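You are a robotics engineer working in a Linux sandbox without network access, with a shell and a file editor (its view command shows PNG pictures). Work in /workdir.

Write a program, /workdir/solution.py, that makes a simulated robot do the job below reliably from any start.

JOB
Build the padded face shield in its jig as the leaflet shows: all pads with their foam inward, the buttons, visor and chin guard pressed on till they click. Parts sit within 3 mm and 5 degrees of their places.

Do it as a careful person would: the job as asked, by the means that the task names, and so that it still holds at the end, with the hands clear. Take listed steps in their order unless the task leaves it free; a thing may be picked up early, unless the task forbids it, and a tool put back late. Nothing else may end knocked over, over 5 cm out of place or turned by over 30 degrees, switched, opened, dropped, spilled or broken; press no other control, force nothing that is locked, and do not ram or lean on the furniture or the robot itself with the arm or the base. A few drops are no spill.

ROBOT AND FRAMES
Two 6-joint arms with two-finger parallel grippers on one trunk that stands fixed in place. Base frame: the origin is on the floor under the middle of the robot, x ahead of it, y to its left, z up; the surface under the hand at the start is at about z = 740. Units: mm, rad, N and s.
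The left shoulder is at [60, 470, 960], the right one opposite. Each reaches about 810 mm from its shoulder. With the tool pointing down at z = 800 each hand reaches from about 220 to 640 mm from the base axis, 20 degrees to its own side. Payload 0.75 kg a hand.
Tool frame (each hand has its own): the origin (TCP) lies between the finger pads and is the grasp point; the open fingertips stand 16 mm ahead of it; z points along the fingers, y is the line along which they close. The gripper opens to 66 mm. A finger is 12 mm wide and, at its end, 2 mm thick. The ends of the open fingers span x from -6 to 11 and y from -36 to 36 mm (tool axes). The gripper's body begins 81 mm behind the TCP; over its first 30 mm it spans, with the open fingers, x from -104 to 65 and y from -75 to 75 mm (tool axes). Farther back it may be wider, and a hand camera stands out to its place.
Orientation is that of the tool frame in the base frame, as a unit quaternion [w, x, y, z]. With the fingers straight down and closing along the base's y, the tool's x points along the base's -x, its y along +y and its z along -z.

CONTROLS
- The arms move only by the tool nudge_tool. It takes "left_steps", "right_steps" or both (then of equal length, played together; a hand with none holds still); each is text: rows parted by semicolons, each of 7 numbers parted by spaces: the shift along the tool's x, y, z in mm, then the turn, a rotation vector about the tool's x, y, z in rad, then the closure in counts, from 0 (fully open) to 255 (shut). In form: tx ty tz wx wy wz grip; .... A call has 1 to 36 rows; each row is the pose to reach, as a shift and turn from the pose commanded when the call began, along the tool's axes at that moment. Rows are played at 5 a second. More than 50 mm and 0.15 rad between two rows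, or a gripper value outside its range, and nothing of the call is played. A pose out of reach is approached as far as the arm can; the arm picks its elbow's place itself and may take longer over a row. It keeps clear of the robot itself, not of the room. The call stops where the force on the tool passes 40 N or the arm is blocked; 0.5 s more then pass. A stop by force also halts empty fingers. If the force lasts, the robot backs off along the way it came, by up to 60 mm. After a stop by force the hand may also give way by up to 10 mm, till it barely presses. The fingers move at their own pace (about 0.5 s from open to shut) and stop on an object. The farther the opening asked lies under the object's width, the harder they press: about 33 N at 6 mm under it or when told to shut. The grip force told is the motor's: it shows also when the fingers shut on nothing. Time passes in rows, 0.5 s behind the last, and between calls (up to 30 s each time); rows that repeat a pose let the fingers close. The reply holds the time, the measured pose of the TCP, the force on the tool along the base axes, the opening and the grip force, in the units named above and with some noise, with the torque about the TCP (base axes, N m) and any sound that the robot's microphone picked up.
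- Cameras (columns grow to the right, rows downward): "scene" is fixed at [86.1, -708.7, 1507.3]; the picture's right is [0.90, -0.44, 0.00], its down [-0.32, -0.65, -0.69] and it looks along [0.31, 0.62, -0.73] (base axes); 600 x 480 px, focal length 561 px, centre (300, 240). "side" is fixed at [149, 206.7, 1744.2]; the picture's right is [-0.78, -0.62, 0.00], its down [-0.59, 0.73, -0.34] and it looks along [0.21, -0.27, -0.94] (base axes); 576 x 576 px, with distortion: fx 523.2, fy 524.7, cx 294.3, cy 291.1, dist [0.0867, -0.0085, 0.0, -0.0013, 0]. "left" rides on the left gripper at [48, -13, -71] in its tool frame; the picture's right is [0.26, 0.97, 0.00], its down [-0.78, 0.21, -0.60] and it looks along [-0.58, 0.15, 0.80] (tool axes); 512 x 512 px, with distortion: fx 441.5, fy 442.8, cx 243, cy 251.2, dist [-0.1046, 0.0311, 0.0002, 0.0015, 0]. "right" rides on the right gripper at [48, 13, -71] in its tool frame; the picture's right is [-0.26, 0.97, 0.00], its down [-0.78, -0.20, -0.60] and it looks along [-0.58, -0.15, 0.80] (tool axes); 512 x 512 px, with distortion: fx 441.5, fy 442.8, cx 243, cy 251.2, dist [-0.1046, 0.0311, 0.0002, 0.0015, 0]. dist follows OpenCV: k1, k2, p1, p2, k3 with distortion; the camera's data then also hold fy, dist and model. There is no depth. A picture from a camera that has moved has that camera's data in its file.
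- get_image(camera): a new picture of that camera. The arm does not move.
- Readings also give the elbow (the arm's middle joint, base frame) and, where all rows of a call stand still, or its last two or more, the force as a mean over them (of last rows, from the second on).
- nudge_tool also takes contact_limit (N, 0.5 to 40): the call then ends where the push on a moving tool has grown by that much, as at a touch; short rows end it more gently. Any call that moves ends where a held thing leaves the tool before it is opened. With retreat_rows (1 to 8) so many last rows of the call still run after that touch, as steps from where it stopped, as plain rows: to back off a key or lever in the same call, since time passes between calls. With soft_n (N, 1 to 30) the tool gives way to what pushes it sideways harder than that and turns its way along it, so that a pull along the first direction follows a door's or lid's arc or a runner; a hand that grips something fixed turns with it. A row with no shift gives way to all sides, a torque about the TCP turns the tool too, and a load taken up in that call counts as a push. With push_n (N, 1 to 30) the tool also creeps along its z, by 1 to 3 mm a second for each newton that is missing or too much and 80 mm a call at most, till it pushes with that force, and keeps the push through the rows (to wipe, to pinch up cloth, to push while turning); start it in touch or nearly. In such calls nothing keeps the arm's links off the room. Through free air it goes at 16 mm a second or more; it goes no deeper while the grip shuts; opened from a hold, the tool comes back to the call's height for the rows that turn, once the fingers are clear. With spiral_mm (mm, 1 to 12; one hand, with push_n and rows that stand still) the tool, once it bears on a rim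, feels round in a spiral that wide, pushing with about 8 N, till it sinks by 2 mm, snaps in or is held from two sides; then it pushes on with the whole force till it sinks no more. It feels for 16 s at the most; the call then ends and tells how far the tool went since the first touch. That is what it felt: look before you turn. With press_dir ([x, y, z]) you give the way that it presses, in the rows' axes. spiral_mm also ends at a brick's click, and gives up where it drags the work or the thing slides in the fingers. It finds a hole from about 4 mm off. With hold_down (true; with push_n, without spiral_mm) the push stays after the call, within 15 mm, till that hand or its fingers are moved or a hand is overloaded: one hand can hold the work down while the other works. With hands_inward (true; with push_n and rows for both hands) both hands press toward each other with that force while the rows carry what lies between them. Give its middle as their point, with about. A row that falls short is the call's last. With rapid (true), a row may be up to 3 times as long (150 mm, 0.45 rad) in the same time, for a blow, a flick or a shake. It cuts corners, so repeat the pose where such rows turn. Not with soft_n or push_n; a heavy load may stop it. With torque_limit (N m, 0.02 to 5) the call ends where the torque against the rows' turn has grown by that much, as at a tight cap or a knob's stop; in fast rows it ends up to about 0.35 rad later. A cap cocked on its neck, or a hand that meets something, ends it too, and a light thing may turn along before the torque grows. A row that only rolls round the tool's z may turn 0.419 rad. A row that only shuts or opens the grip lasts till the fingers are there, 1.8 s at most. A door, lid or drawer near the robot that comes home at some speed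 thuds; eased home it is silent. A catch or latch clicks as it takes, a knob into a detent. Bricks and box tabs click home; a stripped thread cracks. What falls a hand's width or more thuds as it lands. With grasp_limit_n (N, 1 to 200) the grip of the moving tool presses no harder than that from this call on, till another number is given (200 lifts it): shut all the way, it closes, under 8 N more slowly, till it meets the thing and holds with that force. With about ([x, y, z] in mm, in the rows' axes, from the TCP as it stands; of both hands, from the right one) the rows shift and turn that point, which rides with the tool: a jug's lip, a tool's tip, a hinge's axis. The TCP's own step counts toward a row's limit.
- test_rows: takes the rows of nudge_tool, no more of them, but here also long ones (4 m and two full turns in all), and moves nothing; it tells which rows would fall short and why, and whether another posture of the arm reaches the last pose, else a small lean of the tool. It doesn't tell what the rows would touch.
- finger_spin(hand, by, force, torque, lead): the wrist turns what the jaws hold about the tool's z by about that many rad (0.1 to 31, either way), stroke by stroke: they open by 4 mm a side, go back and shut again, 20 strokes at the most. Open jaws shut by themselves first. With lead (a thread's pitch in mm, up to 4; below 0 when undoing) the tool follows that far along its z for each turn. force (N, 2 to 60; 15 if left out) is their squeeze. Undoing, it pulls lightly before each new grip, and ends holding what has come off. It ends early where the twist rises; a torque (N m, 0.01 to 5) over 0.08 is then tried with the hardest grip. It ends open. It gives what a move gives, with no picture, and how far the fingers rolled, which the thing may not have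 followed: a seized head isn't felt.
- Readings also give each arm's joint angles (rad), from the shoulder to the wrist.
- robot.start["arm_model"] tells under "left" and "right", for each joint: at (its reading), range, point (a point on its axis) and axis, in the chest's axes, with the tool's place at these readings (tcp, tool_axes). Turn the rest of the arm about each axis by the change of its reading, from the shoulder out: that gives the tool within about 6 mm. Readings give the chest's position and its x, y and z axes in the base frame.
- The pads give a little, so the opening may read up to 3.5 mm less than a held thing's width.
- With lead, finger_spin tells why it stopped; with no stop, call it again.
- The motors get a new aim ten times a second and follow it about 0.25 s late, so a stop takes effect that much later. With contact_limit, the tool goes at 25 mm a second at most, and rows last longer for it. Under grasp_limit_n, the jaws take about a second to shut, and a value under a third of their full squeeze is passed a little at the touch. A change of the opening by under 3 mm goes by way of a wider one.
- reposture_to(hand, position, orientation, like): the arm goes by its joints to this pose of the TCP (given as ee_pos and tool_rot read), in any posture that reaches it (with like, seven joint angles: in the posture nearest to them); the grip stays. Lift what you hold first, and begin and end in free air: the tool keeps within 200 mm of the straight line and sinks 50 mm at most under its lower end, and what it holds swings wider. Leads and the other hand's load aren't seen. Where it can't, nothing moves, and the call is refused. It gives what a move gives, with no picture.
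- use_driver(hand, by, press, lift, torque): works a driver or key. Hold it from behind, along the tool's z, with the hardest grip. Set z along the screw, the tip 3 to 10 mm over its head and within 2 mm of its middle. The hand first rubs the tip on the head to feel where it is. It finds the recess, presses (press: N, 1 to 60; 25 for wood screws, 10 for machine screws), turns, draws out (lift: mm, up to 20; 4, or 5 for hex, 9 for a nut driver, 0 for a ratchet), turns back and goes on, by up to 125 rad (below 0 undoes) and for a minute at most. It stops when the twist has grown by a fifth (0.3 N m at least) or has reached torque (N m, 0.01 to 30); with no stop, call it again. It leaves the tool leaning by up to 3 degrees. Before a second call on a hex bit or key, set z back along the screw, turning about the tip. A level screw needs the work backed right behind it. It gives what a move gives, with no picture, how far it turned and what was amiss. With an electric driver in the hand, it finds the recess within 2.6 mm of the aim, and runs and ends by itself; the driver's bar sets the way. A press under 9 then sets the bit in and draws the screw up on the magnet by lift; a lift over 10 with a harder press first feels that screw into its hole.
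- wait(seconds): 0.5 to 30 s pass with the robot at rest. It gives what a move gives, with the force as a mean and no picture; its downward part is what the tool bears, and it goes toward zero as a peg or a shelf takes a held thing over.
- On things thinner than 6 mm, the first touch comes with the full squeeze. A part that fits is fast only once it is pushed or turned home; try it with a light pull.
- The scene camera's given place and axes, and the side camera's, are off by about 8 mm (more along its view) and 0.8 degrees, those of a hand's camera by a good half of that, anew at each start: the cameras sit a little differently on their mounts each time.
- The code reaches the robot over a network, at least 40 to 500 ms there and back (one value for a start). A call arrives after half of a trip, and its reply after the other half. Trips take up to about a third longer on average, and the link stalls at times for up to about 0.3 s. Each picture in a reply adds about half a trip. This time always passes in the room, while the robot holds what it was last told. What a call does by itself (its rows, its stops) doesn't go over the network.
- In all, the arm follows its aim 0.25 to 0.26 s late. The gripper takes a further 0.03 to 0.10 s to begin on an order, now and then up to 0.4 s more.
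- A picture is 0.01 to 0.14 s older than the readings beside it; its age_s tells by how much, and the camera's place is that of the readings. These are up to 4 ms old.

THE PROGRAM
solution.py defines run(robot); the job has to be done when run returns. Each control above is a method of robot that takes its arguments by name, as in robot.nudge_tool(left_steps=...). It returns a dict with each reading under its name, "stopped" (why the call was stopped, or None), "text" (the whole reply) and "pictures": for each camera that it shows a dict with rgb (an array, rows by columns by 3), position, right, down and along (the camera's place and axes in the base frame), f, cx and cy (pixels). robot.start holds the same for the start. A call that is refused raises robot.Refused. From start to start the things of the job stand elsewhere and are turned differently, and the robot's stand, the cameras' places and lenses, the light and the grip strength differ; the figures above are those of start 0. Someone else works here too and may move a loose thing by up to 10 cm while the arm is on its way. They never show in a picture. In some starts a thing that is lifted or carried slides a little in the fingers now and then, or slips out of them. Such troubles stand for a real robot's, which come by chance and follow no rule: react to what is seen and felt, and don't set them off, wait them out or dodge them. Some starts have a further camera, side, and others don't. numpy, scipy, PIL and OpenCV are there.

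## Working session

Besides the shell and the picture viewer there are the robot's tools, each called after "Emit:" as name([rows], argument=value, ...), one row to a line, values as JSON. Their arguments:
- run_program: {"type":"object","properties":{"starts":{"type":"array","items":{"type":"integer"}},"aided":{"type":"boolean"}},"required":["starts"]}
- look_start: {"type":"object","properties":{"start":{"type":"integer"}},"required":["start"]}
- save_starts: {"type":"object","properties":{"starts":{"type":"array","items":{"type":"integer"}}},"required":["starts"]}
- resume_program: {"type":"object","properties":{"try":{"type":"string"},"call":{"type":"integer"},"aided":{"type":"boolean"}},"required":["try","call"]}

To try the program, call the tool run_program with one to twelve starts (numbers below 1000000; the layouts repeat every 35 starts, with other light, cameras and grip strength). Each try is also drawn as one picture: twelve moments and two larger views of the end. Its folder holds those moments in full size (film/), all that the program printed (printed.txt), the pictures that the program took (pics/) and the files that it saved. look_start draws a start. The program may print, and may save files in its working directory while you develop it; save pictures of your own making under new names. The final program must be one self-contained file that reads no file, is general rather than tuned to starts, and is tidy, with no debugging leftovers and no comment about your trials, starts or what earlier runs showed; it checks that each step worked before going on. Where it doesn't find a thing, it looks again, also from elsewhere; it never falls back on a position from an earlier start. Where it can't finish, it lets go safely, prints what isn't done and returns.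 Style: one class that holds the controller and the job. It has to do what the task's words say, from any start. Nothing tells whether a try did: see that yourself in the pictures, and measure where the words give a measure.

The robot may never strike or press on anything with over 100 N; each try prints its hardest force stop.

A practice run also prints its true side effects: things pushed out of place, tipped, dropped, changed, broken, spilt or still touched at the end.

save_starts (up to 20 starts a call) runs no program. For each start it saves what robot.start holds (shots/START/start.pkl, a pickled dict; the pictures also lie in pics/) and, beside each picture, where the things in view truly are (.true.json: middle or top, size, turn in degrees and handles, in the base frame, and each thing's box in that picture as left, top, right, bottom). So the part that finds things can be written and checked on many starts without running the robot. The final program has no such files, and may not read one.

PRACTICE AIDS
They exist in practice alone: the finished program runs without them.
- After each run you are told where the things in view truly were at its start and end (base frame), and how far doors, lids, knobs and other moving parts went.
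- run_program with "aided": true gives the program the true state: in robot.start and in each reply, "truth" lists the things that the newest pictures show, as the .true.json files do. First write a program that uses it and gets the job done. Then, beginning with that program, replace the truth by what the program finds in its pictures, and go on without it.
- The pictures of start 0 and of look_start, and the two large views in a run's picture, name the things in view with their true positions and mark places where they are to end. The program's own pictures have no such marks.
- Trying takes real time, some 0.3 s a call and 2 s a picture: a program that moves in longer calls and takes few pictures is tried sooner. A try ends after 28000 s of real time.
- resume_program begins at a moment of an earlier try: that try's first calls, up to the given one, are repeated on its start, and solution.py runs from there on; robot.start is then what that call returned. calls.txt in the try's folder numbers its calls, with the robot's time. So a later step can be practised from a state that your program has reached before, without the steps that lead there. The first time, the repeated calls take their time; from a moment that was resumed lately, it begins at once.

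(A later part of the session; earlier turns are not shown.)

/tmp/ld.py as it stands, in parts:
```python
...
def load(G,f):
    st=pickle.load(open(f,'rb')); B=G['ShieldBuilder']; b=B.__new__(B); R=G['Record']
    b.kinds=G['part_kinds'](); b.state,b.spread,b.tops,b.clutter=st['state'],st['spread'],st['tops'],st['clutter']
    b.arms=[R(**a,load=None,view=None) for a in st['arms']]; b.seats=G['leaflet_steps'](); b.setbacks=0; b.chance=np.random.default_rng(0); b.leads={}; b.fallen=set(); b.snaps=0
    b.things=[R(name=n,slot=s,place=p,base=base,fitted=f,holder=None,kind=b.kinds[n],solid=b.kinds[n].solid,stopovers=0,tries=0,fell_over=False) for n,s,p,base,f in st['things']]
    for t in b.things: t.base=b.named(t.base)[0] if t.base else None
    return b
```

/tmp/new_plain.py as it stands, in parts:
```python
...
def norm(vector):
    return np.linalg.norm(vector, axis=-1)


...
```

Emit:
run_program(starts=[265,277,286,289,292,295,298,301,304,307,310,313])

```text
start 265: the program ran to its end; ended at 2210 s after 1243 calls; force stops 0; side effects: none; picture: runs/059_start265/film.png
truly, at the start (base frame, mm): shield frame middle [443.0, 322.0, 753.0], turned 105.0 degrees; back strap middle [695.0, 266.0, 747.0], turned 114.0 degrees; wide pad middle [501.0, -138.0, 749.0], turned 77.0 degrees; wide pad middle [466.0, -196.0, 749.0], turned 75.0 degrees; wide pad middle [418.0, -308.0, 749.0], turned -156.0 degrees; wide pad middle [679.0, -254.0, 749.0], turned 17.0 degrees; temple pad middle [602.0, -275.0, 749.0], turned -60.0 degrees; temple pad middle [407.0, -379.0, 749.0], turned 85.0 degrees; strap button middle [373.0, -158.0, 746.0], turned -160.0 degrees; strap button middle [579.0, -222.0, 746.0], turned -81.0 degrees; shield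 visor middle [683.0, -147.0, 820.0], turned -179.0 degrees; chin guard middle [525.0, -340.0, 747.0], turned 79.0 degrees; clip packet middle [510.0, -530.0, 751.0], turned -95.0 degrees
truly, at the end (base frame, mm): shield frame middle [576.0, 29.0, 761.0], turned -90.0 degrees; back strap middle [477.0, 30.0, 763.0], turned -90.0 degrees; wide pad middle [613.0, 76.0, 759.0], turned -45.0 degrees; wide pad middle [632.0, 29.0, 759.0], turned -90.0 degrees; wide pad middle [460.0, 30.0, 763.0], turned 90.0 degrees; wide pad middle [612.0, -18.0, 759.0], turned -135.0 degrees; temple pad middle [566.0, 97.0, 759.0], turned 0.0 degrees; temple pad middle [566.0, -38.0, 759.0], turned 180.0 degrees; strap button middle [493.0, 102.0, 775.0], turned 137.0 degrees; strap button middle [493.0, -42.0, 775.0], turned -143.0 degrees; shield visor middle [630.0, 29.0, 831.0], turned -90.0 degrees; chin guard middle [650.0, 29.0, 911.0], turned -91.0 degrees; ear saver bundle middle [420.0, -580.0, 750.0], turned -86.0 degrees; clip packet middle [510.0, -530.0, 751.0], turned -95.0 degrees; elastic roll middle [510.0, -630.0, 750.0], turned -90.0 degrees
Setback: the wide pad is not home.
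Setback: things are not where they were.
Setback: the wide pad cannot be reached.
Setback: the wide pad cannot be reached.
The face shield is built.

start 277: the program ran to its end; ended at 1471 s after 977 calls; force stops 0; side effects: none; picture: runs/059_start277/film.png
truly, at the start (base frame, mm): shield frame middle [331.0, 418.0, 753.0], turned 88.0 degrees; back strap middle [483.0, 335.0, 747.0], turned -106.0 degrees; wide pad middle [324.0, 276.0, 749.0], turned 38.0 degrees; wide pad middle [261.0, -429.0, 749.0], turned 83.0 degrees; wide pad middle [234.0, -325.0, 749.0], turned -78.0 degrees; wide pad middle [248.0, 54.0, 749.0], turned 33.0 degrees; temple pad middle [562.0, 68.0, 749.0], turned 76.0 degrees; temple pad middle [342.0, -179.0, 749.0], turned 172.0 degrees; strap button middle [477.0, -84.0, 746.0], turned 12.0 degrees; strap button middle [385.0, -101.0, 746.0], turned -67.0 degrees; shield visor middle [598.0, -223.0, 820.0], turned 30.0 degrees; chin guard middle [417.0, -271.0, 747.0], turned 132.0 degrees
truly, at the end (base frame, mm): shield frame middle [425.0, 80.0, 761.0], turned -89.0 degrees; back strap middle [327.0, 80.0, 763.0], turned -90.0 degrees; wide pad middle [482.0, 80.0, 759.0], turned -89.0 degrees; wide pad middle [463.0, 33.0, 759.0], turned -134.0 degrees; wide pad middle [310.0, 79.0, 763.0], turned 90.0 degrees; wide pad middle [462.0, 128.0, 759.0], turned -44.0 degrees; temple pad middle [414.0, 147.0, 759.0], turned 1.0 degrees; temple pad middle [415.0, 13.0, 759.0], turned -179.0 degrees; strap button middle [344.0, 7.0, 775.0], turned 24.0 degrees; strap button middle [342.0, 151.0, 775.0], turned -174.0 degrees; shield visor middle [480.0, 80.0, 832.0], turned -90.0 degrees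; chin guard middle [500.0, 80.0, 911.0], turned -90.0 degrees; clip packet middle [360.0, -480.0, 751.0], turned -95.0 degrees; ear saver bundle middle [270.0, -530.0, 750.0], turned -86.0 degrees; elastic roll middle [360.0, -580.0, 750.0], turned -90.0 degrees; pad packet middle [460.0, -540.0, 751.0], turned -95.0 degrees
Setback: the visor is not home.
The face shield is built.

start 286: the program ran to its end; ended at 1075 s after 756 calls; force stops 0; side effects: none; picture: runs/059_start286/film.png
truly, at the start (base frame, mm): shield frame middle [401.0, 216.0, 753.0], turned -3.0 degrees; back strap middle [568.0, 140.0, 747.0], turned -90.0 degrees; wide pad middle [455.0, -219.0, 749.0], turned -29.0 degrees; wide pad middle [397.0, -270.0, 749.0], turned -173.0 degrees; wide pad middle [464.0, -349.0, 749.0], turned 159.0 degrees; wide pad middle [315.0, -268.0, 749.0], turned 19.0 degrees; temple pad middle [304.0, -14.0, 749.0], turned 71.0 degrees; temple pad middle [557.0, -222.0, 749.0], turned 13.0 degrees; strap button middle [296.0, -143.0, 746.0], turned 62.0 degrees; strap button middle [391.0, 78.0, 746.0], turned 117.0 degrees; shield visor middle [631.0, -350.0, 820.0], turned -155.0 degrees; chin guard middle [508.0, -491.0, 747.0], turned -149.0 degrees
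truly, at the end (base frame, mm): shield frame middle [475.0, -70.0, 761.0], turned -91.0 degrees; back strap middle [377.0, -69.0, 763.0], turned -91.0 degrees; wide pad middle [511.0, -119.0, 759.0], turned -136.0 degrees; wide pad middle [512.0, -23.0, 759.0], turned -46.0 degrees; wide pad middle [360.0, -69.0, 763.0], turned 89.0 degrees; wide pad middle [532.0, -72.0, 759.0], turned -91.0 degrees; temple pad middle [464.0, -137.0, 759.0], turned 179.0 degrees; temple pad middle [466.0, -3.0, 759.0], turned -1.0 degrees; strap button middle [392.0, -142.0, 775.0], turned -152.0 degrees; strap button middle [394.0, 2.0, 775.0], turned 107.0 degrees; shield visor middle [530.0, -71.0, 831.0], turned -91.0 degrees; chin guard middle [549.0, -71.0, 911.0], turned -91.0 degrees; clip packet middle [410.0, -630.0, 751.0], turned -95.0 degrees; ear saver bundle middle [320.0, -680.0, 750.0], turned -86.0 degrees; elastic roll middle [410.0, -730.0, 750.0], turned -90.0 degrees; pad packet middle [510.0, -690.0, 751.0], turned -95.0 degrees
Setback: the frame is not where it was.
Setback: things are not where they were.
The face shield is built.

start 289: the program ran to its end; ended at 1091 s after 729 calls; force stops 0; side effects: none; picture: runs/059_start289/film.png
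truly, at the start (base frame, mm): shield frame middle [354.0, 267.0, 753.0], turned -93.0 degrees; back strap middle [570.0, 265.0, 747.0], turned 138.0 degrees; wide pad middle [363.0, -397.0, 749.0], turned -30.0 degrees; wide pad middle [378.0, -328.0, 749.0], turned -68.0 degrees; wide pad middle [312.0, -166.0, 749.0], turned 17.0 degrees; wide pad middle [392.0, -199.0, 749.0], turned -94.0 degrees; temple pad middle [296.0, -434.0, 749.0], turned -52.0 degrees; temple pad middle [559.0, -175.0, 749.0], turned 2.0 degrees; strap button middle [294.0, -36.0, 746.0], turned 108.0 degrees; strap button middle [309.0, -91.0, 746.0], turned -99.0 degrees; shield visor middle [540.0, -447.0, 820.0], turned 61.0 degrees; chin guard middle [444.0, -236.0, 747.0], turned -83.0 degrees; clip packet middle [410.0, -580.0, 751.0], turned -95.0 degrees; leaflet middle [735.0, -47.0, 873.0], turned -92.0 degrees; ear saver bundle middle [320.0, -630.0, 750.0], turned -86.0 degrees; pad packet middle [510.0, -640.0, 751.0], turned -95.0 degrees
truly, at the end (base frame, mm): shield frame middle [475.0, -20.0, 761.0], turned -90.0 degrees; back strap middle [376.0, -20.0, 763.0], turned -90.0 degrees; wide pad middle [511.0, -68.0, 759.0], turned -135.0 degrees; wide pad middle [531.0, -21.0, 759.0], turned -90.0 degrees; wide pad middle [511.0, 28.0, 759.0], turned -45.0 degrees; wide pad middle [359.0, -20.0, 763.0], turned 90.0 degrees; temple pad middle [464.0, -87.0, 759.0], turned 180.0 degrees; temple pad middle [464.0, 47.0, 759.0], turned 0.0 degrees; strap button middle [392.0, 52.0, 775.0], turned 111.0 degrees; strap button middle [392.0, -92.0, 775.0], turned -70.0 degrees; shield visor middle [529.0, -20.0, 831.0], turned -90.0 degrees; chin guard middle [549.0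, -20.0, 911.0], turned -90.0 degrees; clip packet middle [410.0, -580.0, 751.0], turned -95.0 degrees; ear saver bundle middle [320.0, -630.0, 750.0], turned -86.0 degrees; elastic roll middle [410.0, -680.0, 750.0], turned -90.0 degrees; pad packet middle [510.0, -640.0, 751.0], turned -95.0 degrees
Setback: the wide pad is not where it was.
Setback: things are not where they were.
Setback: the visor is held amiss.
The face shield is built.

start 292: the program ran to its end; ended at 1350 s after 833 calls; force stops 0; side effects: none; picture: runs/059_start292/film.png
truly, at the start (base frame, mm): shield frame middle [376.0, 287.0, 753.0], turned 56.0 degrees; back strap middle [586.0, 279.0, 747.0], turned 72.0 degrees; wide pad middle [399.0, -258.0, 749.0], turned -107.0 degrees; wide pad middle [590.0, -391.0, 749.0], turned 176.0 degrees; wide pad middle [233.0, -408.0, 749.0], turned -164.0 degrees; wide pad middle [294.0, -321.0, 749.0], turned 145.0 degrees; temple pad middle [258.0, -146.0, 749.0], turned 6.0 degrees; temple pad middle [273.0, -104.0, 749.0], turned -115.0 degrees; strap button middle [599.0, -48.0, 746.0], turned -150.0 degrees; strap button middle [292.0, -271.0, 746.0], turned -28.0 degrees; shield visor middle [530.0, -238.0, 820.0], turned 147.0 degrees; chin guard middle [452.0, -358.0, 747.0], turned -2.0 degrees; clip packet middle [360.0, -580.0, 751.0], turned -95.0 degrees; pad packet middle [460.0, -640.0, 751.0], turned -95.0 degrees; ear saver bundle middle [270.0, -630.0, 750.0], turned -86.0 degrees; elastic roll middle [360.0, -680.0, 750.0], turned -90.0 degrees
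truly, at the end (base frame, mm): shield frame middle [426.0, -21.0, 761.0], turned -90.0 degrees; back strap middle [327.0, -21.0, 763.0], turned -90.0 degrees; wide pad middle [462.0, -69.0, 759.0], turned -135.0 degrees; wide pad middle [482.0, -21.0, 759.0], turned -90.0 degrees; wide pad middle [310.0, -21.0, 763.0], turned 90.0 degrees; wide pad middle [463.0, 26.0, 759.0], turned -45.0 degrees; temple pad middle [415.0, 46.0, 759.0], turned 0.0 degrees; temple pad middle [414.0, -88.0, 759.0], turned 180.0 degrees; strap button middle [343.0, -92.0, 775.0], turned 172.0 degrees; strap button middle [344.0, 52.0, 775.0], turned -140.0 degrees; shield visor middle [480.0, -21.0, 831.0], turned -90.0 degrees; chin guard middle [500.0, -22.0, 911.0], turned -90.0 degrees; clip packet middle [360.0, -580.0, 751.0], turned -95.0 degrees; ear saver bundle middle [270.0, -630.0, 750.0], turned -86.0 degrees; elastic roll middle [360.0, -680.0, 750.0], turned -90.0 degrees; pad packet middle [460.0, -640.0, 751.0], turned -95.0 degrees
Setback: the wide pad is not home.
The face shield is built.

start 295: the program ran to its end; ended at 1693 s after 957 calls; force stops 0; side effects: none; picture: runs/059_start295/film.png
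truly, at the start (base frame, mm): shield frame middle [330.0, 434.0, 753.0], turned 108.0 degrees; back strap middle [521.0, 289.0, 747.0], turned 69.0 degrees; wide pad middle [241.0, 187.0, 749.0], turned 46.0 degrees; wide pad middle [436.0, -123.0, 749.0], turned 96.0 degrees; wide pad middle [298.0, -355.0, 749.0], turned 26.0 degrees; wide pad middle [222.0, -40.0, 749.0], turned -150.0 degrees; temple pad middle [233.0, -209.0, 749.0], turned 136.0 degrees; temple pad middle [241.0, 134.0, 749.0], turned 169.0 degrees; strap button middle [278.0, -39.0, 746.0], turned 124.0 degrees; strap button middle [299.0, 237.0, 746.0], turned -91.0 degrees; shield visor middle [585.0, -272.0, 820.0], turned 65.0 degrees; chin guard middle [286.0, -221.0, 747.0], turned -94.0 degrees
truly, at the end (base frame, mm): shield frame middle [425.0, 80.0, 761.0], turned -89.0 degrees; back strap middle [326.0, 79.0, 763.0], turned -89.0 degrees; wide pad middle [462.0, 128.0, 759.0], turned -44.0 degrees; wide pad middle [463.0, 33.0, 759.0], turned -134.0 degrees; wide pad middle [310.0, 78.0, 763.0], turned 91.0 degrees; wide pad middle [482.0, 80.0, 759.0], turned -89.0 degrees; temple pad middle [416.0, 13.0, 759.0], turned -179.0 degrees; temple pad middle [414.0, 147.0, 759.0], turned 1.0 degrees; strap button middle [342.0, 151.0, 775.0], turned 148.0 degrees; strap button middle [344.0, 7.0, 775.0], turned -161.0 degrees; shield visor middle [480.0, 81.0, 831.0], turned -89.0 degrees; chin guard middle [499.0, 81.0, 911.0], turned -89.0 degrees; ear saver bundle middle [270.0, -530.0, 750.0], turned -86.0 degrees; clip packet middle [360.0, -480.0, 751.0], turned -95.0 degrees; elastic roll middle [360.0, -580.0, 750.0], turned -90.0 degrees; pad packet middle [460.0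, -540.0, 751.0], turned -95.0 degrees
Setback: things are not where they were.
Setback: the shield is not in the middle of its jig.
The face shield is built.

start 298: the program ran to its end; ended at 1432 s after 828 calls; force stops 0; side effects: none; picture: runs/059_start298/film.png
truly, at the start (base frame, mm): shield frame middle [281.0, 289.0, 753.0], turned 47.0 degrees; back strap middle [496.0, 320.0, 747.0], turned 112.0 degrees; wide pad middle [241.0, 95.0, 749.0], turned -50.0 degrees; wide pad middle [283.0, -366.0, 749.0], turned 61.0 degrees; wide pad middle [344.0, -436.0, 749.0], turned -1.0 degrees; wide pad middle [403.0, -277.0, 749.0], turned -173.0 degrees; temple pad middle [473.0, -111.0, 749.0], turned 36.0 degrees; temple pad middle [541.0, -162.0, 749.0], turned 84.0 degrees; strap button middle [428.0, -140.0, 746.0], turned 71.0 degrees; strap button middle [241.0, -86.0, 746.0], turned -110.0 degrees; shield visor middle [541.0, -283.0, 820.0], turned 41.0 degrees; chin guard middle [281.0, -285.0, 747.0], turned 178.0 degrees; clip packet middle [360.0, -530.0, 751.0], turned -95.0 degrees; pad packet middle [460.0, -590.0, 751.0], turned -95.0 degrees; ear saver bundle middle [270.0, -580.0, 750.0], turned -86.0 degrees; leaflet middle [695.0, 39.0, 873.0], turned -84.0 degrees
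truly, at the end (base frame, mm): shield frame middle [425.0, 29.0, 761.0], turned -91.0 degrees; back strap middle [326.0, 30.0, 763.0], turned -90.0 degrees; wide pad middle [462.0, -19.0, 759.0], turned -136.0 degrees; wide pad middle [482.0, 29.0, 759.0], turned -91.0 degrees; wide pad middle [309.0, 31.0, 763.0], turned 90.0 degrees; wide pad middle [462.0, 77.0, 759.0], turned -46.0 degrees; temple pad middle [415.0, 96.0, 759.0], turned -1.0 degrees; temple pad middle [413.0, -38.0, 759.0], turned 179.0 degrees; strap button middle [343.0, 102.0, 775.0], turned -28.0 degrees; strap button middle [342.0, -42.0, 775.0], turned 138.0 degrees; shield visor middle [480.0, 29.0, 831.0], turned -91.0 degrees; chin guard middle [499.0, 28.0, 911.0], turned -91.0 degrees; clip packet middle [360.0, -530.0, 751.0], turned -95.0 degrees; ear saver bundle middle [270.0, -580.0, 750.0], turned -86.0 degrees; elastic roll middle [360.0, -630.0, 750.0], turned -90.0 degrees; pad packet middle [460.0, -590.0, 751.0], turned -95.0 degrees
The face shield is built.

start 301: the program ran to its end; ended at 1117 s after 798 calls; force stops 0; side effects: none; picture: runs/059_start301/film.png
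truly, at the start (base frame, mm): shield frame middle [484.0, 401.0, 753.0], turned 130.0 degrees; back strap middle [741.0, 385.0, 747.0], turned -66.0 degrees; wide pad middle [315.0, -196.0, 749.0], turned -116.0 degrees; wide pad middle [432.0, -254.0, 749.0], turned 72.0 degrees; wide pad middle [523.0, -64.0, 749.0], turned -23.0 degrees; wide pad middle [481.0, -184.0, 749.0], turned 127.0 degrees; temple pad middle [389.0, 229.0, 749.0], turned 130.0 degrees; temple pad middle [492.0, -279.0, 749.0], turned -93.0 degrees; strap button middle [391.0, -158.0, 746.0], turned -159.0 degrees; strap button middle [323.0, 261.0, 746.0], turned -66.0 degrees; shield visor middle [591.0, -237.0, 820.0], turned -106.0 degrees; chin guard middle [315.0, -75.0, 747.0], turned -83.0 degrees
truly, at the end (base frame, mm): shield frame middle [525.0, 81.0, 761.0], turned -90.0 degrees; back strap middle [426.0, 80.0, 763.0], turned -90.0 degrees; wide pad middle [409.0, 80.0, 763.0], turned 90.0 degrees; wide pad middle [562.0, 128.0, 759.0], turned -45.0 degrees; wide pad middle [581.0, 82.0, 759.0], turned -90.0 degrees; wide pad middle [562.0, 33.0, 759.0], turned -135.0 degrees; temple pad middle [514.0, 148.0, 759.0], turned 0.0 degrees; temple pad middle [514.0, 14.0, 759.0], turned -180.0 degrees; strap button middle [443.0, 8.0, 775.0], turned 127.0 degrees; strap button middle [442.0, 152.0, 775.0], turned -59.0 degrees; shield visor middle [579.0, 81.0, 831.0], turned -90.0 degrees; chin guard middle [599.0, 81.0, 911.0], turned -89.0 degrees; ear saver bundle middle [370.0, -530.0, 750.0], turned -86.0 degrees; clip packet middle [460.0, -480.0, 751.0], turned -95.0 degrees; elastic roll middle [460.0, -580.0, 750.0], turned -90.0 degrees; pad packet middle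 [560.0, -540.0, 751.0], turned -95.0 degrees
Setback: the strap is not where it was.
Setback: things are not where they were.
The face shield is built.

start 304: the program ran to its end; ended at 1670 s after 1103 calls; force stops 0; side effects: none; picture: runs/059_start304/film.png
truly, at the start (base frame, mm): shield frame middle [383.0, 398.0, 753.0], turned 179.0 degrees; back strap middle [670.0, 380.0, 747.0], turned 104.0 degrees; wide pad middle [334.0, -78.0, 749.0], turned -51.0 degrees; wide pad middle [616.0, -335.0, 749.0], turned -91.0 degrees; wide pad middle [440.0, -123.0, 749.0], turned -7.0 degrees; wide pad middle [429.0, -365.0, 749.0], turned -115.0 degrees; temple pad middle [514.0, -151.0, 749.0], turned 156.0 degrees; temple pad middle [386.0, -418.0, 749.0], turned 77.0 degrees; strap button middle [531.0, 300.0, 746.0], turned -27.0 degrees; strap button middle [347.0, 100.0, 746.0], turned -20.0 degrees; shield visor middle [640.0, -57.0, 820.0], turned -153.0 degrees; chin guard middle [398.0, -267.0, 747.0], turned 160.0 degrees; clip packet middle [460.0, -480.0, 751.0], turned -95.0 degrees; ear saver bundle middle [370.0, -530.0, 750.0], turned -86.0 degrees
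truly, at the end (base frame, mm): shield frame middle [525.0, 80.0, 761.0], turned -90.0 degrees; back strap middle [427.0, 80.0, 763.0], turned -90.0 degrees; wide pad middle [582.0, 81.0, 759.0], turned -90.0 degrees; wide pad middle [410.0, 79.0, 763.0], turned 90.0 degrees; wide pad middle [562.0, 128.0, 759.0], turned -45.0 degrees; wide pad middle [562.0, 32.0, 759.0], turned -135.0 degrees; temple pad middle [514.0, 147.0, 759.0], turned 0.0 degrees; temple pad middle [515.0, 13.0, 759.0], turned -180.0 degrees; strap button middle [443.0, 152.0, 775.0], turned -107.0 degrees; strap button middle [443.0, 8.0, 775.0], turned -128.0 degrees; shield visor middle [580.0, 80.0, 831.0], turned -90.0 degrees; chin guard middle [599.0, 80.0, 911.0], turned -89.0 degrees; ear saver bundle middle [370.0, -530.0, 750.0], turned -86.0 degrees; clip packet middle [460.0, -480.0, 751.0], turned -95.0 degrees; elastic roll middle [460.0, -580.0, 750.0], turned -90.0 degrees; pad packet middle [560.0, -540.0, 751.0], turned -95.0 degrees
Setback: things are not where they were.
Setback: the wide pad is not home.
Setback: the wide pad is not home.
Setback: the wide pad cannot be reached.
Setback: the wide pad cannot be reached.
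Setback: the wide pad cannot be reached.
The face shield is built.

start 307: the program ran to its end; ended at 1486 s after 857 calls; force stops 0; side effects: none; picture: runs/059_start307/film.png
truly, at the start (base frame, mm): shield frame middle [482.0, 261.0, 753.0], turned 6.0 degrees; back strap middle [487.0, 93.0, 747.0], turned 175.0 degrees; wide pad middle [413.0, -545.0, 749.0], turned 82.0 degrees; wide pad middle [364.0, -309.0, 749.0], turned -79.0 degrees; wide pad middle [563.0, -268.0, 749.0], turned 32.0 degrees; wide pad middle [503.0, -517.0, 749.0], turned 146.0 degrees; temple pad middle [623.0, -296.0, 749.0], turned 173.0 degrees; temple pad middle [545.0, -318.0, 749.0], turned 90.0 degrees; strap button middle [312.0, -8.0, 746.0], turned -63.0 degrees; strap button middle [368.0, 87.0, 746.0], turned -143.0 degrees; shield visor middle [630.0, -407.0, 820.0], turned 7.0 degrees; chin guard middle [463.0, -271.0, 747.0], turned -97.0 degrees
truly, at the end (base frame, mm): shield frame middle [525.0, -71.0, 761.0], turned -90.0 degrees; back strap middle [427.0, -70.0, 763.0], turned -90.0 degrees; wide pad middle [582.0, -71.0, 759.0], turned -90.0 degrees; wide pad middle [563.0, -118.0, 759.0], turned -135.0 degrees; wide pad middle [563.0, -24.0, 759.0], turned -45.0 degrees; wide pad middle [410.0, -70.0, 763.0], turned 90.0 degrees; temple pad middle [515.0, -4.0, 759.0], turned 0.0 degrees; temple pad middle [515.0, -138.0, 759.0], turned 180.0 degrees; strap button middle [443.0, -142.0, 775.0], turned -18.0 degrees; strap button middle [443.0, 2.0, 775.0], turned -24.0 degrees; shield visor middle [580.0, -71.0, 831.0], turned -90.0 degrees; chin guard middle [599.0, -71.0, 911.0], turned -90.0 degrees; clip packet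 middle [460.0, -630.0, 751.0], turned -95.0 degrees; ear saver bundle middle [370.0, -680.0, 750.0], turned -86.0 degrees; elastic roll middle [460.0, -730.0, 750.0], turned -90.0 degrees
Setback: the temple pad is not home.
The face shield is built.

start 310: the program ran to its end; ended at 1223 s after 907 calls; force stops 0; side effects: none; picture: runs/059_start310/film.png
truly, at the start (base frame, mm): shield frame middle [403.0, 293.0, 753.0], turned 93.0 degrees; back strap middle [611.0, 282.0, 747.0], turned -80.0 degrees; wide pad middle [598.0, -387.0, 749.0], turned 116.0 degrees; wide pad middle [293.0, 5.0, 749.0], turned -20.0 degrees; wide pad middle [292.0, -487.0, 749.0], turned 25.0 degrees; wide pad middle [310.0, -214.0, 749.0], turned 80.0 degrees; temple pad middle [284.0, -137.0, 749.0], turned 27.0 degrees; temple pad middle [643.0, -146.0, 749.0], turned -157.0 degrees; strap button middle [359.0, 134.0, 746.0], turned 89.0 degrees; strap button middle [473.0, -378.0, 746.0], turned 172.0 degrees; shield visor middle [497.0, -264.0, 820.0], turned 144.0 degrees; chin guard middle [414.0, -470.0, 747.0], turned 43.0 degrees
truly, at the end (base frame, mm): shield frame middle [476.0, -19.0, 761.0], turned -89.0 degrees; back strap middle [377.0, -20.0, 763.0], turned -89.0 degrees; wide pad middle [513.0, -66.0, 759.0], turned -134.0 degrees; wide pad middle [513.0, 28.0, 759.0], turned -44.0 degrees; wide pad middle [360.0, -20.0, 763.0], turned 91.0 degrees; wide pad middle [532.0, -18.0, 759.0], turned -89.0 degrees; temple pad middle [465.0, 48.0, 759.0], turned 1.0 degrees; temple pad middle [466.0, -86.0, 759.0], turned -179.0 degrees; strap button middle [393.0, 52.0, 775.0], turned -159.0 degrees; strap button middle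 [394.0, -92.0, 775.0], turned 86.0 degrees; shield visor middle [530.0, -19.0, 831.0], turned -89.0 degrees; chin guard middle [550.0, -18.0, 911.0], turned -89.0 degrees; clip packet middle [410.0, -580.0, 751.0], turned -95.0 degrees; ear saver bundle middle [320.0, -630.0, 750.0], turned -86.0 degrees; elastic roll middle [410.0, -680.0, 750.0], turned -90.0 degrees; pad packet middle [510.0, -640.0, 751.0], turned -95.0 degrees
Setback: the wide pad is not where it was.
Setback: things are not where they were.
The face shield is built.

start 313: the program ran to its end; ended at 1274 s after 872 calls; force stops 0; side effects: none; picture: runs/059_start313/film.png
truly, at the start (base frame, mm): shield frame middle [279.0, 355.0, 753.0], turned -175.0 degrees; back strap middle [503.0, 382.0, 747.0], turned -109.0 degrees; wide pad middle [277.0, -361.0, 749.0], turned -105.0 degrees; wide pad middle [304.0, -199.0, 749.0], turned -64.0 degrees; wide pad middle [205.0, -347.0, 749.0], turned 144.0 degrees; wide pad middle [219.0, -176.0, 749.0], turned -150.0 degrees; temple pad middle [517.0, 60.0, 749.0], turned 3.0 degrees; temple pad middle [386.0, -145.0, 749.0], turned 53.0 degrees; strap button middle [418.0, 320.0, 746.0], turned -22.0 degrees; strap button middle [326.0, -139.0, 746.0], turned -112.0 degrees; shield visor middle [533.0, -102.0, 820.0], turned -161.0 degrees; chin guard middle [410.0, -345.0, 747.0], turned 128.0 degrees; leaflet middle [693.0, 202.0, 873.0], turned -94.0 degrees; clip packet middle [310.0, -430.0, 751.0], turned -95.0 degrees
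truly, at the end (base frame, mm): shield frame middle [375.0, 129.0, 761.0], turned -90.0 degrees; back strap middle [276.0, 130.0, 763.0], turned -90.0 degrees; wide pad middle [411.0, 81.0, 759.0], turned -135.0 degrees; wide pad middle [431.0, 128.0, 759.0], turned -90.0 degrees; wide pad middle [412.0, 176.0, 759.0], turned -45.0 degrees; wide pad middle [259.0, 131.0, 763.0], turned 90.0 degrees; temple pad middle [365.0, 196.0, 759.0], turned 0.0 degrees; temple pad middle [364.0, 62.0, 759.0], turned 180.0 degrees; strap button middle [293.0, 202.0, 775.0], turned -39.0 degrees; strap button middle [292.0, 58.0, 775.0], turned -178.0 degrees; shield visor middle [429.0, 129.0, 831.0], turned -90.0 degrees; chin guard middle [449.0, 129.0, 911.0], turned -90.0 degrees; clip packet middle [310.0, -430.0, 751.0], turned -95.0 degrees; elastic roll middle [310.0, -530.0, 750.0], turned -90.0 degrees; ear saver bundle middle [220.0, -480.0, 750.0], turned -86.0 degrees; pad packet middle [410.0, -490.0, 751.0], turned -95.0 degrees
The face shield is built.
```

```bash
cd /workdir; cp -r src old/src_r059; cp solution.py old/solution_r059.py; cmp solution.py runs/059_start313/solution.py && echo same; tail -n 2 runs/059_start277/calls.txt; python3 - <<'E'
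import glob,cv2,numpy as np,os
d='/workdir/runs/059_start277/'
calls=[l.split() for l in open(d+'calls.txt')]
gi=[c for c in calls if c[-1]=='get_image']
fs=sorted([f for f in glob.glob(d+'pics/*.png') if not os.path.basename(f).startswith('000')],key=lambda f:int(os.path.basename(f).split('_')[0]))
print(len(gi),len(fs))
sel=list(zip(gi,fs))[-40:]
ims=[]
for c,f in sel:
    im=cv2.resize(cv2.imread(f),(220,220)); cv2.putText(im,c[0]+' '+c[1]+' '+os.path.basename(f).split('_')[1][0],(3,16),0,0.55,(255,0,255),2); ims.append(im)
cv2.imwrite('/tmp/s277.png',np.vstack([np.hstack(ims[i:i+8]) for i in range(0,len(ims),8)]))
E
```

```text
same
976 1469.7 s nudge_tool
977 1470.5 s reposture_to
218 218
```

View /tmp/s277.png

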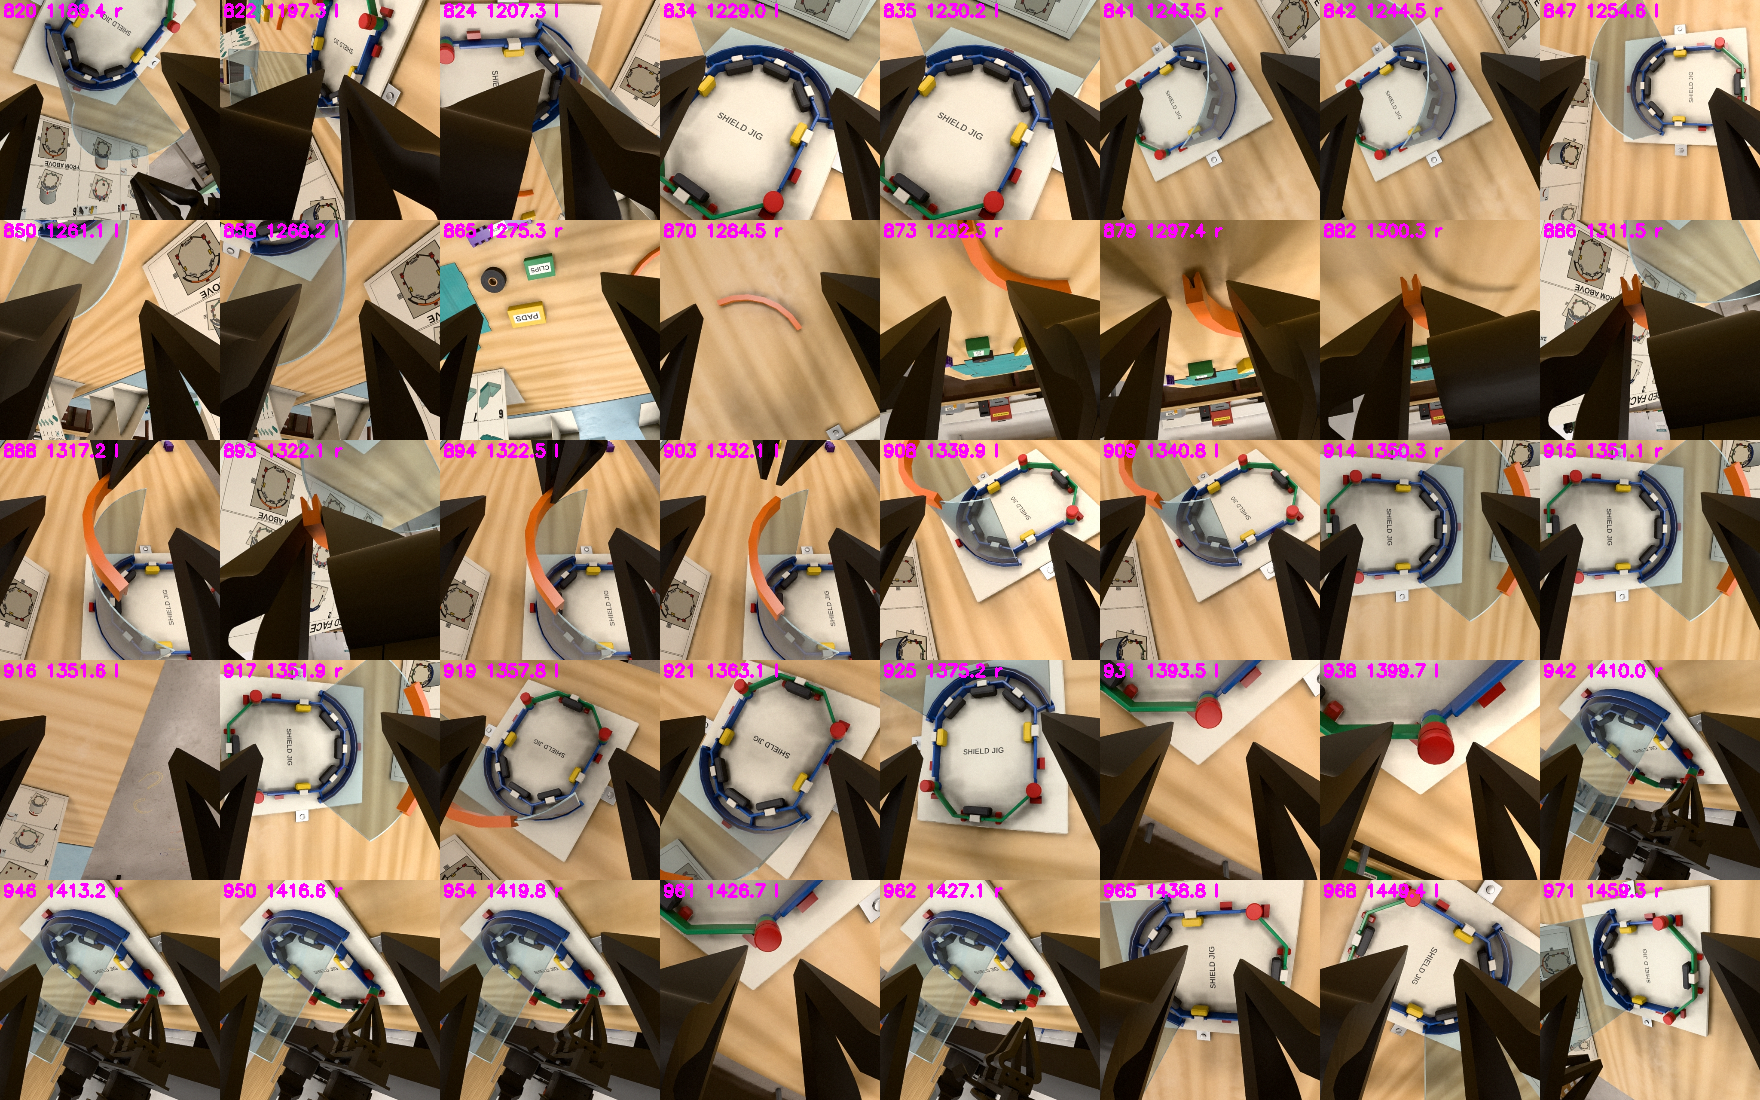

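```bash
cd /workdir; cat > solution.py <<'E'
def run(robot):
    r=robot.get_image(camera='scene')
    for t in r.get('truth',[]):
        if t['name'] in ('shield visor','chin guard','shield frame','strap button'): print({k:v for k,v in t.items() if k!='box'})
E
python3 - <<'E'
import json,glob
f=sorted(glob.glob('/workdir/shots/*/pics/*scene*.true.json'))[0]
for t in json.load(open(f)):
    if isinstance(t,dict) and 'visor' in t.get('name',''): print(t)
E
```

```text
(no output)
```

Emit:
resume_program(try="059_start277", call=977, aided=true)

```text
start 277: the program ran to its end; ended at 1471 s after 1 calls; force stops 0; side effects: none; picture: runs/060_start277/film.png
truly, at the start (base frame, mm): shield frame middle [331.0, 418.0, 753.0], turned 88.0 degrees; back strap middle [483.0, 335.0, 747.0], turned -106.0 degrees; wide pad middle [324.0, 276.0, 749.0], turned 38.0 degrees; wide pad middle [261.0, -429.0, 749.0], turned 83.0 degrees; wide pad middle [234.0, -325.0, 749.0], turned -78.0 degrees; wide pad middle [248.0, 54.0, 749.0], turned 33.0 degrees; temple pad middle [562.0, 68.0, 749.0], turned 76.0 degrees; temple pad middle [342.0, -179.0, 749.0], turned 172.0 degrees; strap button middle [477.0, -84.0, 746.0], turned 12.0 degrees; strap button middle [385.0, -101.0, 746.0], turned -67.0 degrees; shield visor middle [598.0, -223.0, 820.0], turned 30.0 degrees; chin guard middle [417.0, -271.0, 747.0], turned 132.0 degrees
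truly, at the end (base frame, mm): shield frame middle [425.0, 80.0, 761.0], turned -89.0 degrees; back strap middle [327.0, 80.0, 763.0], turned -90.0 degrees; wide pad middle [482.0, 80.0, 759.0], turned -89.0 degrees; wide pad middle [463.0, 33.0, 759.0], turned -134.0 degrees; wide pad middle [310.0, 79.0, 763.0], turned 90.0 degrees; wide pad middle [462.0, 128.0, 759.0], turned -44.0 degrees; temple pad middle [414.0, 147.0, 759.0], turned 1.0 degrees; temple pad middle [415.0, 13.0, 759.0], turned -179.0 degrees; strap button middle [344.0, 7.0, 775.0], turned 24.0 degrees; strap button middle [342.0, 151.0, 775.0], turned -174.0 degrees; shield visor middle [480.0, 80.0, 832.0], turned -90.0 degrees; chin guard middle [500.0, 80.0, 911.0], turned -90.0 degrees; clip packet middle [360.0, -480.0, 751.0], turned -95.0 degrees; ear saver bundle middle [270.0, -530.0, 750.0], turned -86.0 degrees; elastic roll middle [360.0, -580.0, 750.0], turned -90.0 degrees; pad packet middle [460.0, -540.0, 751.0], turned -95.0 degrees
{'name': 'shield frame', 'centre': [425.0, 80.0, 761.0], 'size': [191.0, 179.0, 27.0], 'yaw': -89.0, 'tilt': 0, 'foot_top_z': [748.0, 775.0]}
{'name': 'strap button', 'centre': [344.0, 7.0, 775.0], 'size': [17.0, 17.0, 13.0], 'yaw': 24.0, 'tilt': 0, 'foot_top_z': [768.0, 781.0]}
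{'name': 'strap button', 'centre': [342.0, 151.0, 775.0], 'size': [17.0, 17.0, 13.0], 'yaw': -174.0, 'tilt': 0, 'foot_top_z': [768.0, 781.0]}
{'name': 'shield visor', 'centre': [480.0, 80.0, 832.0], 'size': [182.0, 64.0, 160.0], 'yaw': -90.0, 'tilt': 0, 'foot_top_z': [752.0, 912.0], 'handles': [[511.0, 80.0, 897.0]]}
{'name': 'chin guard', 'centre': [500.0, 80.0, 911.0], 'size': [134.0, 31.0, 15.0], 'yaw': -90.0, 'tilt': 0, 'foot_top_z': [904.0, 919.0]}
```

```bash
cd /workdir; cp old/solution_r059.py solution.py; cmp solution.py runs/059_start313/solution.py && echo restored
```

```text
restored
```

```bash
cd /workdir; cat > solution.py <<'E'
import numpy as np
from scipy.spatial.transform import Rotation
def run(robot):
    def say(r): print(r['left_ee_pos'],r['left_finger_gap'],r['left_contact_force'],r['stopped'],[l for l in r['text'].split('\n') if not l.startswith(('left_','right','time_s','chest'))])
    y=np.array([-0.857,-0.515,0]); y/=np.linalg.norm(y); z=np.array([0,0,-1.]); R=np.c_[np.cross(y,z),y,z]
    q=np.roll(Rotation.from_matrix(R).as_quat(),1).tolist()
    say(robot.reposture_to(hand='left',position=[440,200,1030],orientation=q))
    say(robot.reposture_to(hand='left',position=[497,130,975],orientation=q))
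    say(robot.nudge_tool(left_steps=';'.join('0 0 %d 0 0 0 0'%d for d in range(10,61,10))))
    robot.get_image(camera='left')
    say(robot.nudge_tool(left_steps=';'.join(['0 0 0 0 0 0 255']*5)))
    say(robot.nudge_tool(left_steps=';'.join('0 0 %d 0 0 0 255'%-d for d in range(4,41,4))))
E
```

```text
(no output)
```

Emit:
resume_program(try="059_start277", call=977, aided=true)

```text
start 277: the program ran to its end; ended at 1482 s after 6 calls; force stops 0; side effects: fs visor is still touched; fs chin is still touched; picture: runs/061_start277/film.png
truly, at the start (base frame, mm): shield frame middle [331.0, 418.0, 753.0], turned 88.0 degrees; back strap middle [483.0, 335.0, 747.0], turned -106.0 degrees; wide pad middle [324.0, 276.0, 749.0], turned 38.0 degrees; wide pad middle [261.0, -429.0, 749.0], turned 83.0 degrees; wide pad middle [234.0, -325.0, 749.0], turned -78.0 degrees; wide pad middle [248.0, 54.0, 749.0], turned 33.0 degrees; temple pad middle [562.0, 68.0, 749.0], turned 76.0 degrees; temple pad middle [342.0, -179.0, 749.0], turned 172.0 degrees; strap button middle [477.0, -84.0, 746.0], turned 12.0 degrees; strap button middle [385.0, -101.0, 746.0], turned -67.0 degrees; shield visor middle [598.0, -223.0, 820.0], turned 30.0 degrees; chin guard middle [417.0, -271.0, 747.0], turned 132.0 degrees
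truly, at the end (base frame, mm): shield frame middle [425.0, 78.0, 803.0], turned -88.0 degrees; back strap middle [327.0, 74.0, 806.0], turned -88.0 degrees; wide pad middle [482.0, 79.0, 799.0], turned -88.0 degrees; wide pad middle [464.0, 32.0, 799.0], turned -133.0 degrees; wide pad middle [310.0, 73.0, 805.0], turned 92.0 degrees; wide pad middle [460.0, 126.0, 798.0], turned -43.0 degrees; temple pad middle [412.0, 144.0, 799.0], turned 2.0 degrees; temple pad middle [417.0, 10.0, 801.0], turned -178.0 degrees; strap button middle [346.0, 3.0, 819.0], turned 25.0 degrees; strap button middle [341.0, 147.0, 817.0], turned -173.0 degrees; shield visor middle [481.0, 80.0, 872.0], turned -89.0 degrees; chin guard middle [502.0, 81.0, 951.0], turned -89.0 degrees; leaflet middle [721.0, 209.0, 873.0], turned -96.0 degrees; clip packet middle [360.0, -480.0, 751.0], turned -95.0 degrees; ear saver bundle middle [270.0, -530.0, 750.0], turned -86.0 degrees; elastic roll middle [360.0, -580.0, 750.0], turned -90.0 degrees
[438.2, 202.1, 1023.0] 66.0 [-11.8, 8.4, -4.6] None []
[496.8, 132.0, 966.7] 66.0 [-20.0, 14.5, -5.9] None []
[496.0, 131.9, 899.8] 66.0 [14.0, -10.6, 1.9] None ["left joints allow a turn about the tool's z of: [5.76, -0.175]"]
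[497.1, 133.1, 899.6] 3.8 [-2.8, 2.5, 0.1] None ["left joints allow a turn about the tool's z of: [5.76, -0.175]"]
[496.8, 132.1, 938.7] 3.5 [-11.2, 9.7, -6.7] None ["left joints allow a turn about the tool's z of: [5.76, -0.175]"]
```

```bash
cd /workdir; cp old/solution_r059.py solution.py; cmp solution.py runs/059_start313/solution.py && echo restored
```

```text
restored
```

View /workdir/runs/059_start304/film.png

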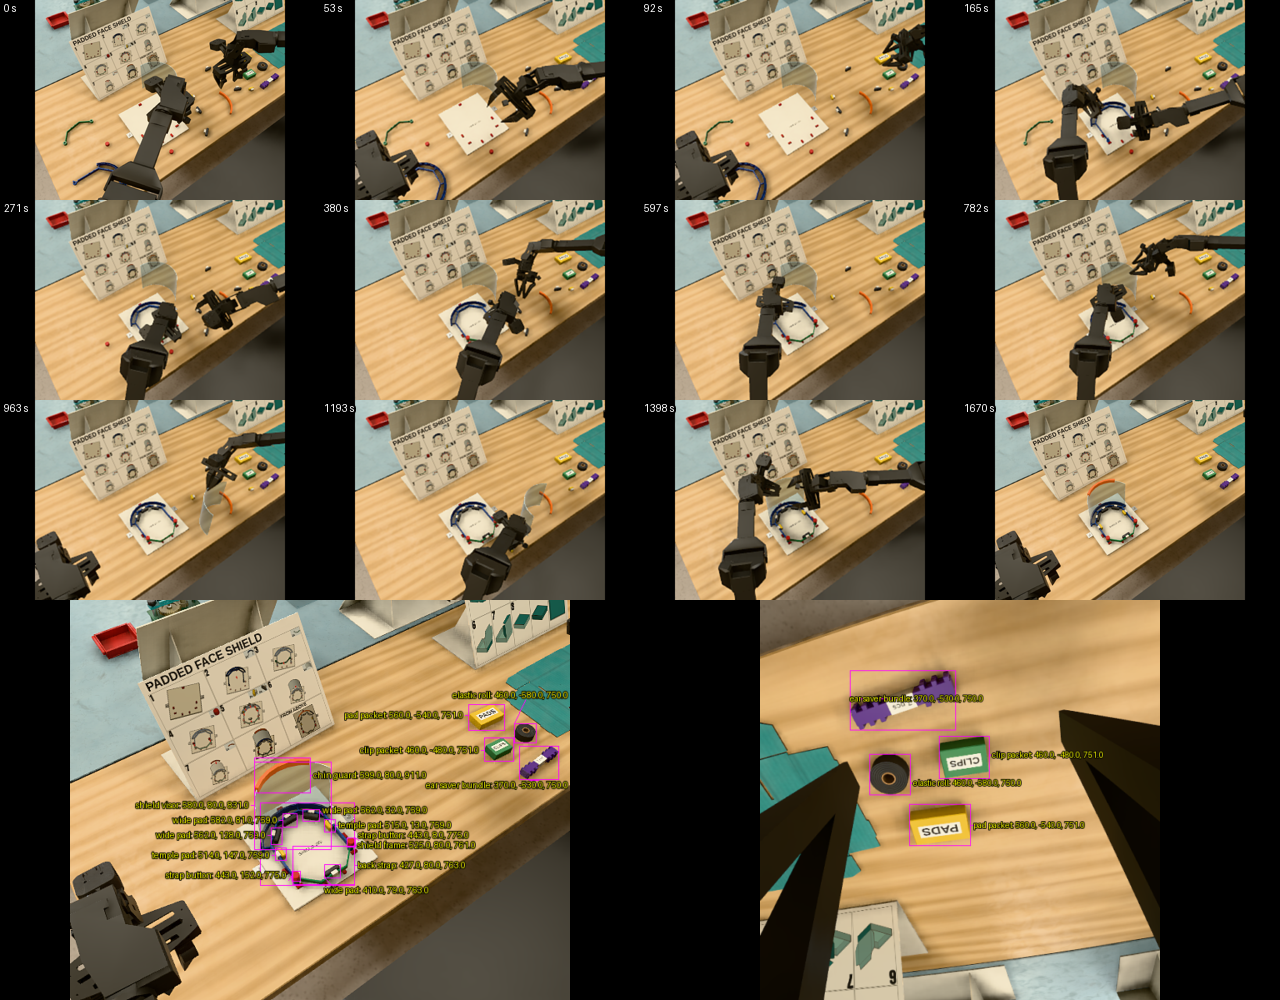

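```bash
cd /workdir; cmp solution.py runs/059_start313/solution.py && echo "solution.py is the tested file"; grep -ciE "trial|start [0-9]|earlier run|debug|pickle|imwrite" solution.py; grep -c "^class " solution.py; cat runs/059_*/printed.txt | sort | uniq -c
```

```text
solution.py is the tested file
0
1
      1 Setback: the frame is not where it was.
      1 Setback: the shield is not in the middle of its jig.
      1 Setback: the strap is not where it was.
      1 Setback: the temple pad is not home.
      1 Setback: the visor is held amiss.
      1 Setback: the visor is not home.
      5 Setback: the wide pad cannot be reached.
      4 Setback: the wide pad is not home.
      2 Setback: the wide pad is not where it was.
      7 Setback: things are not where they were.
     12 The face shield is built.
```

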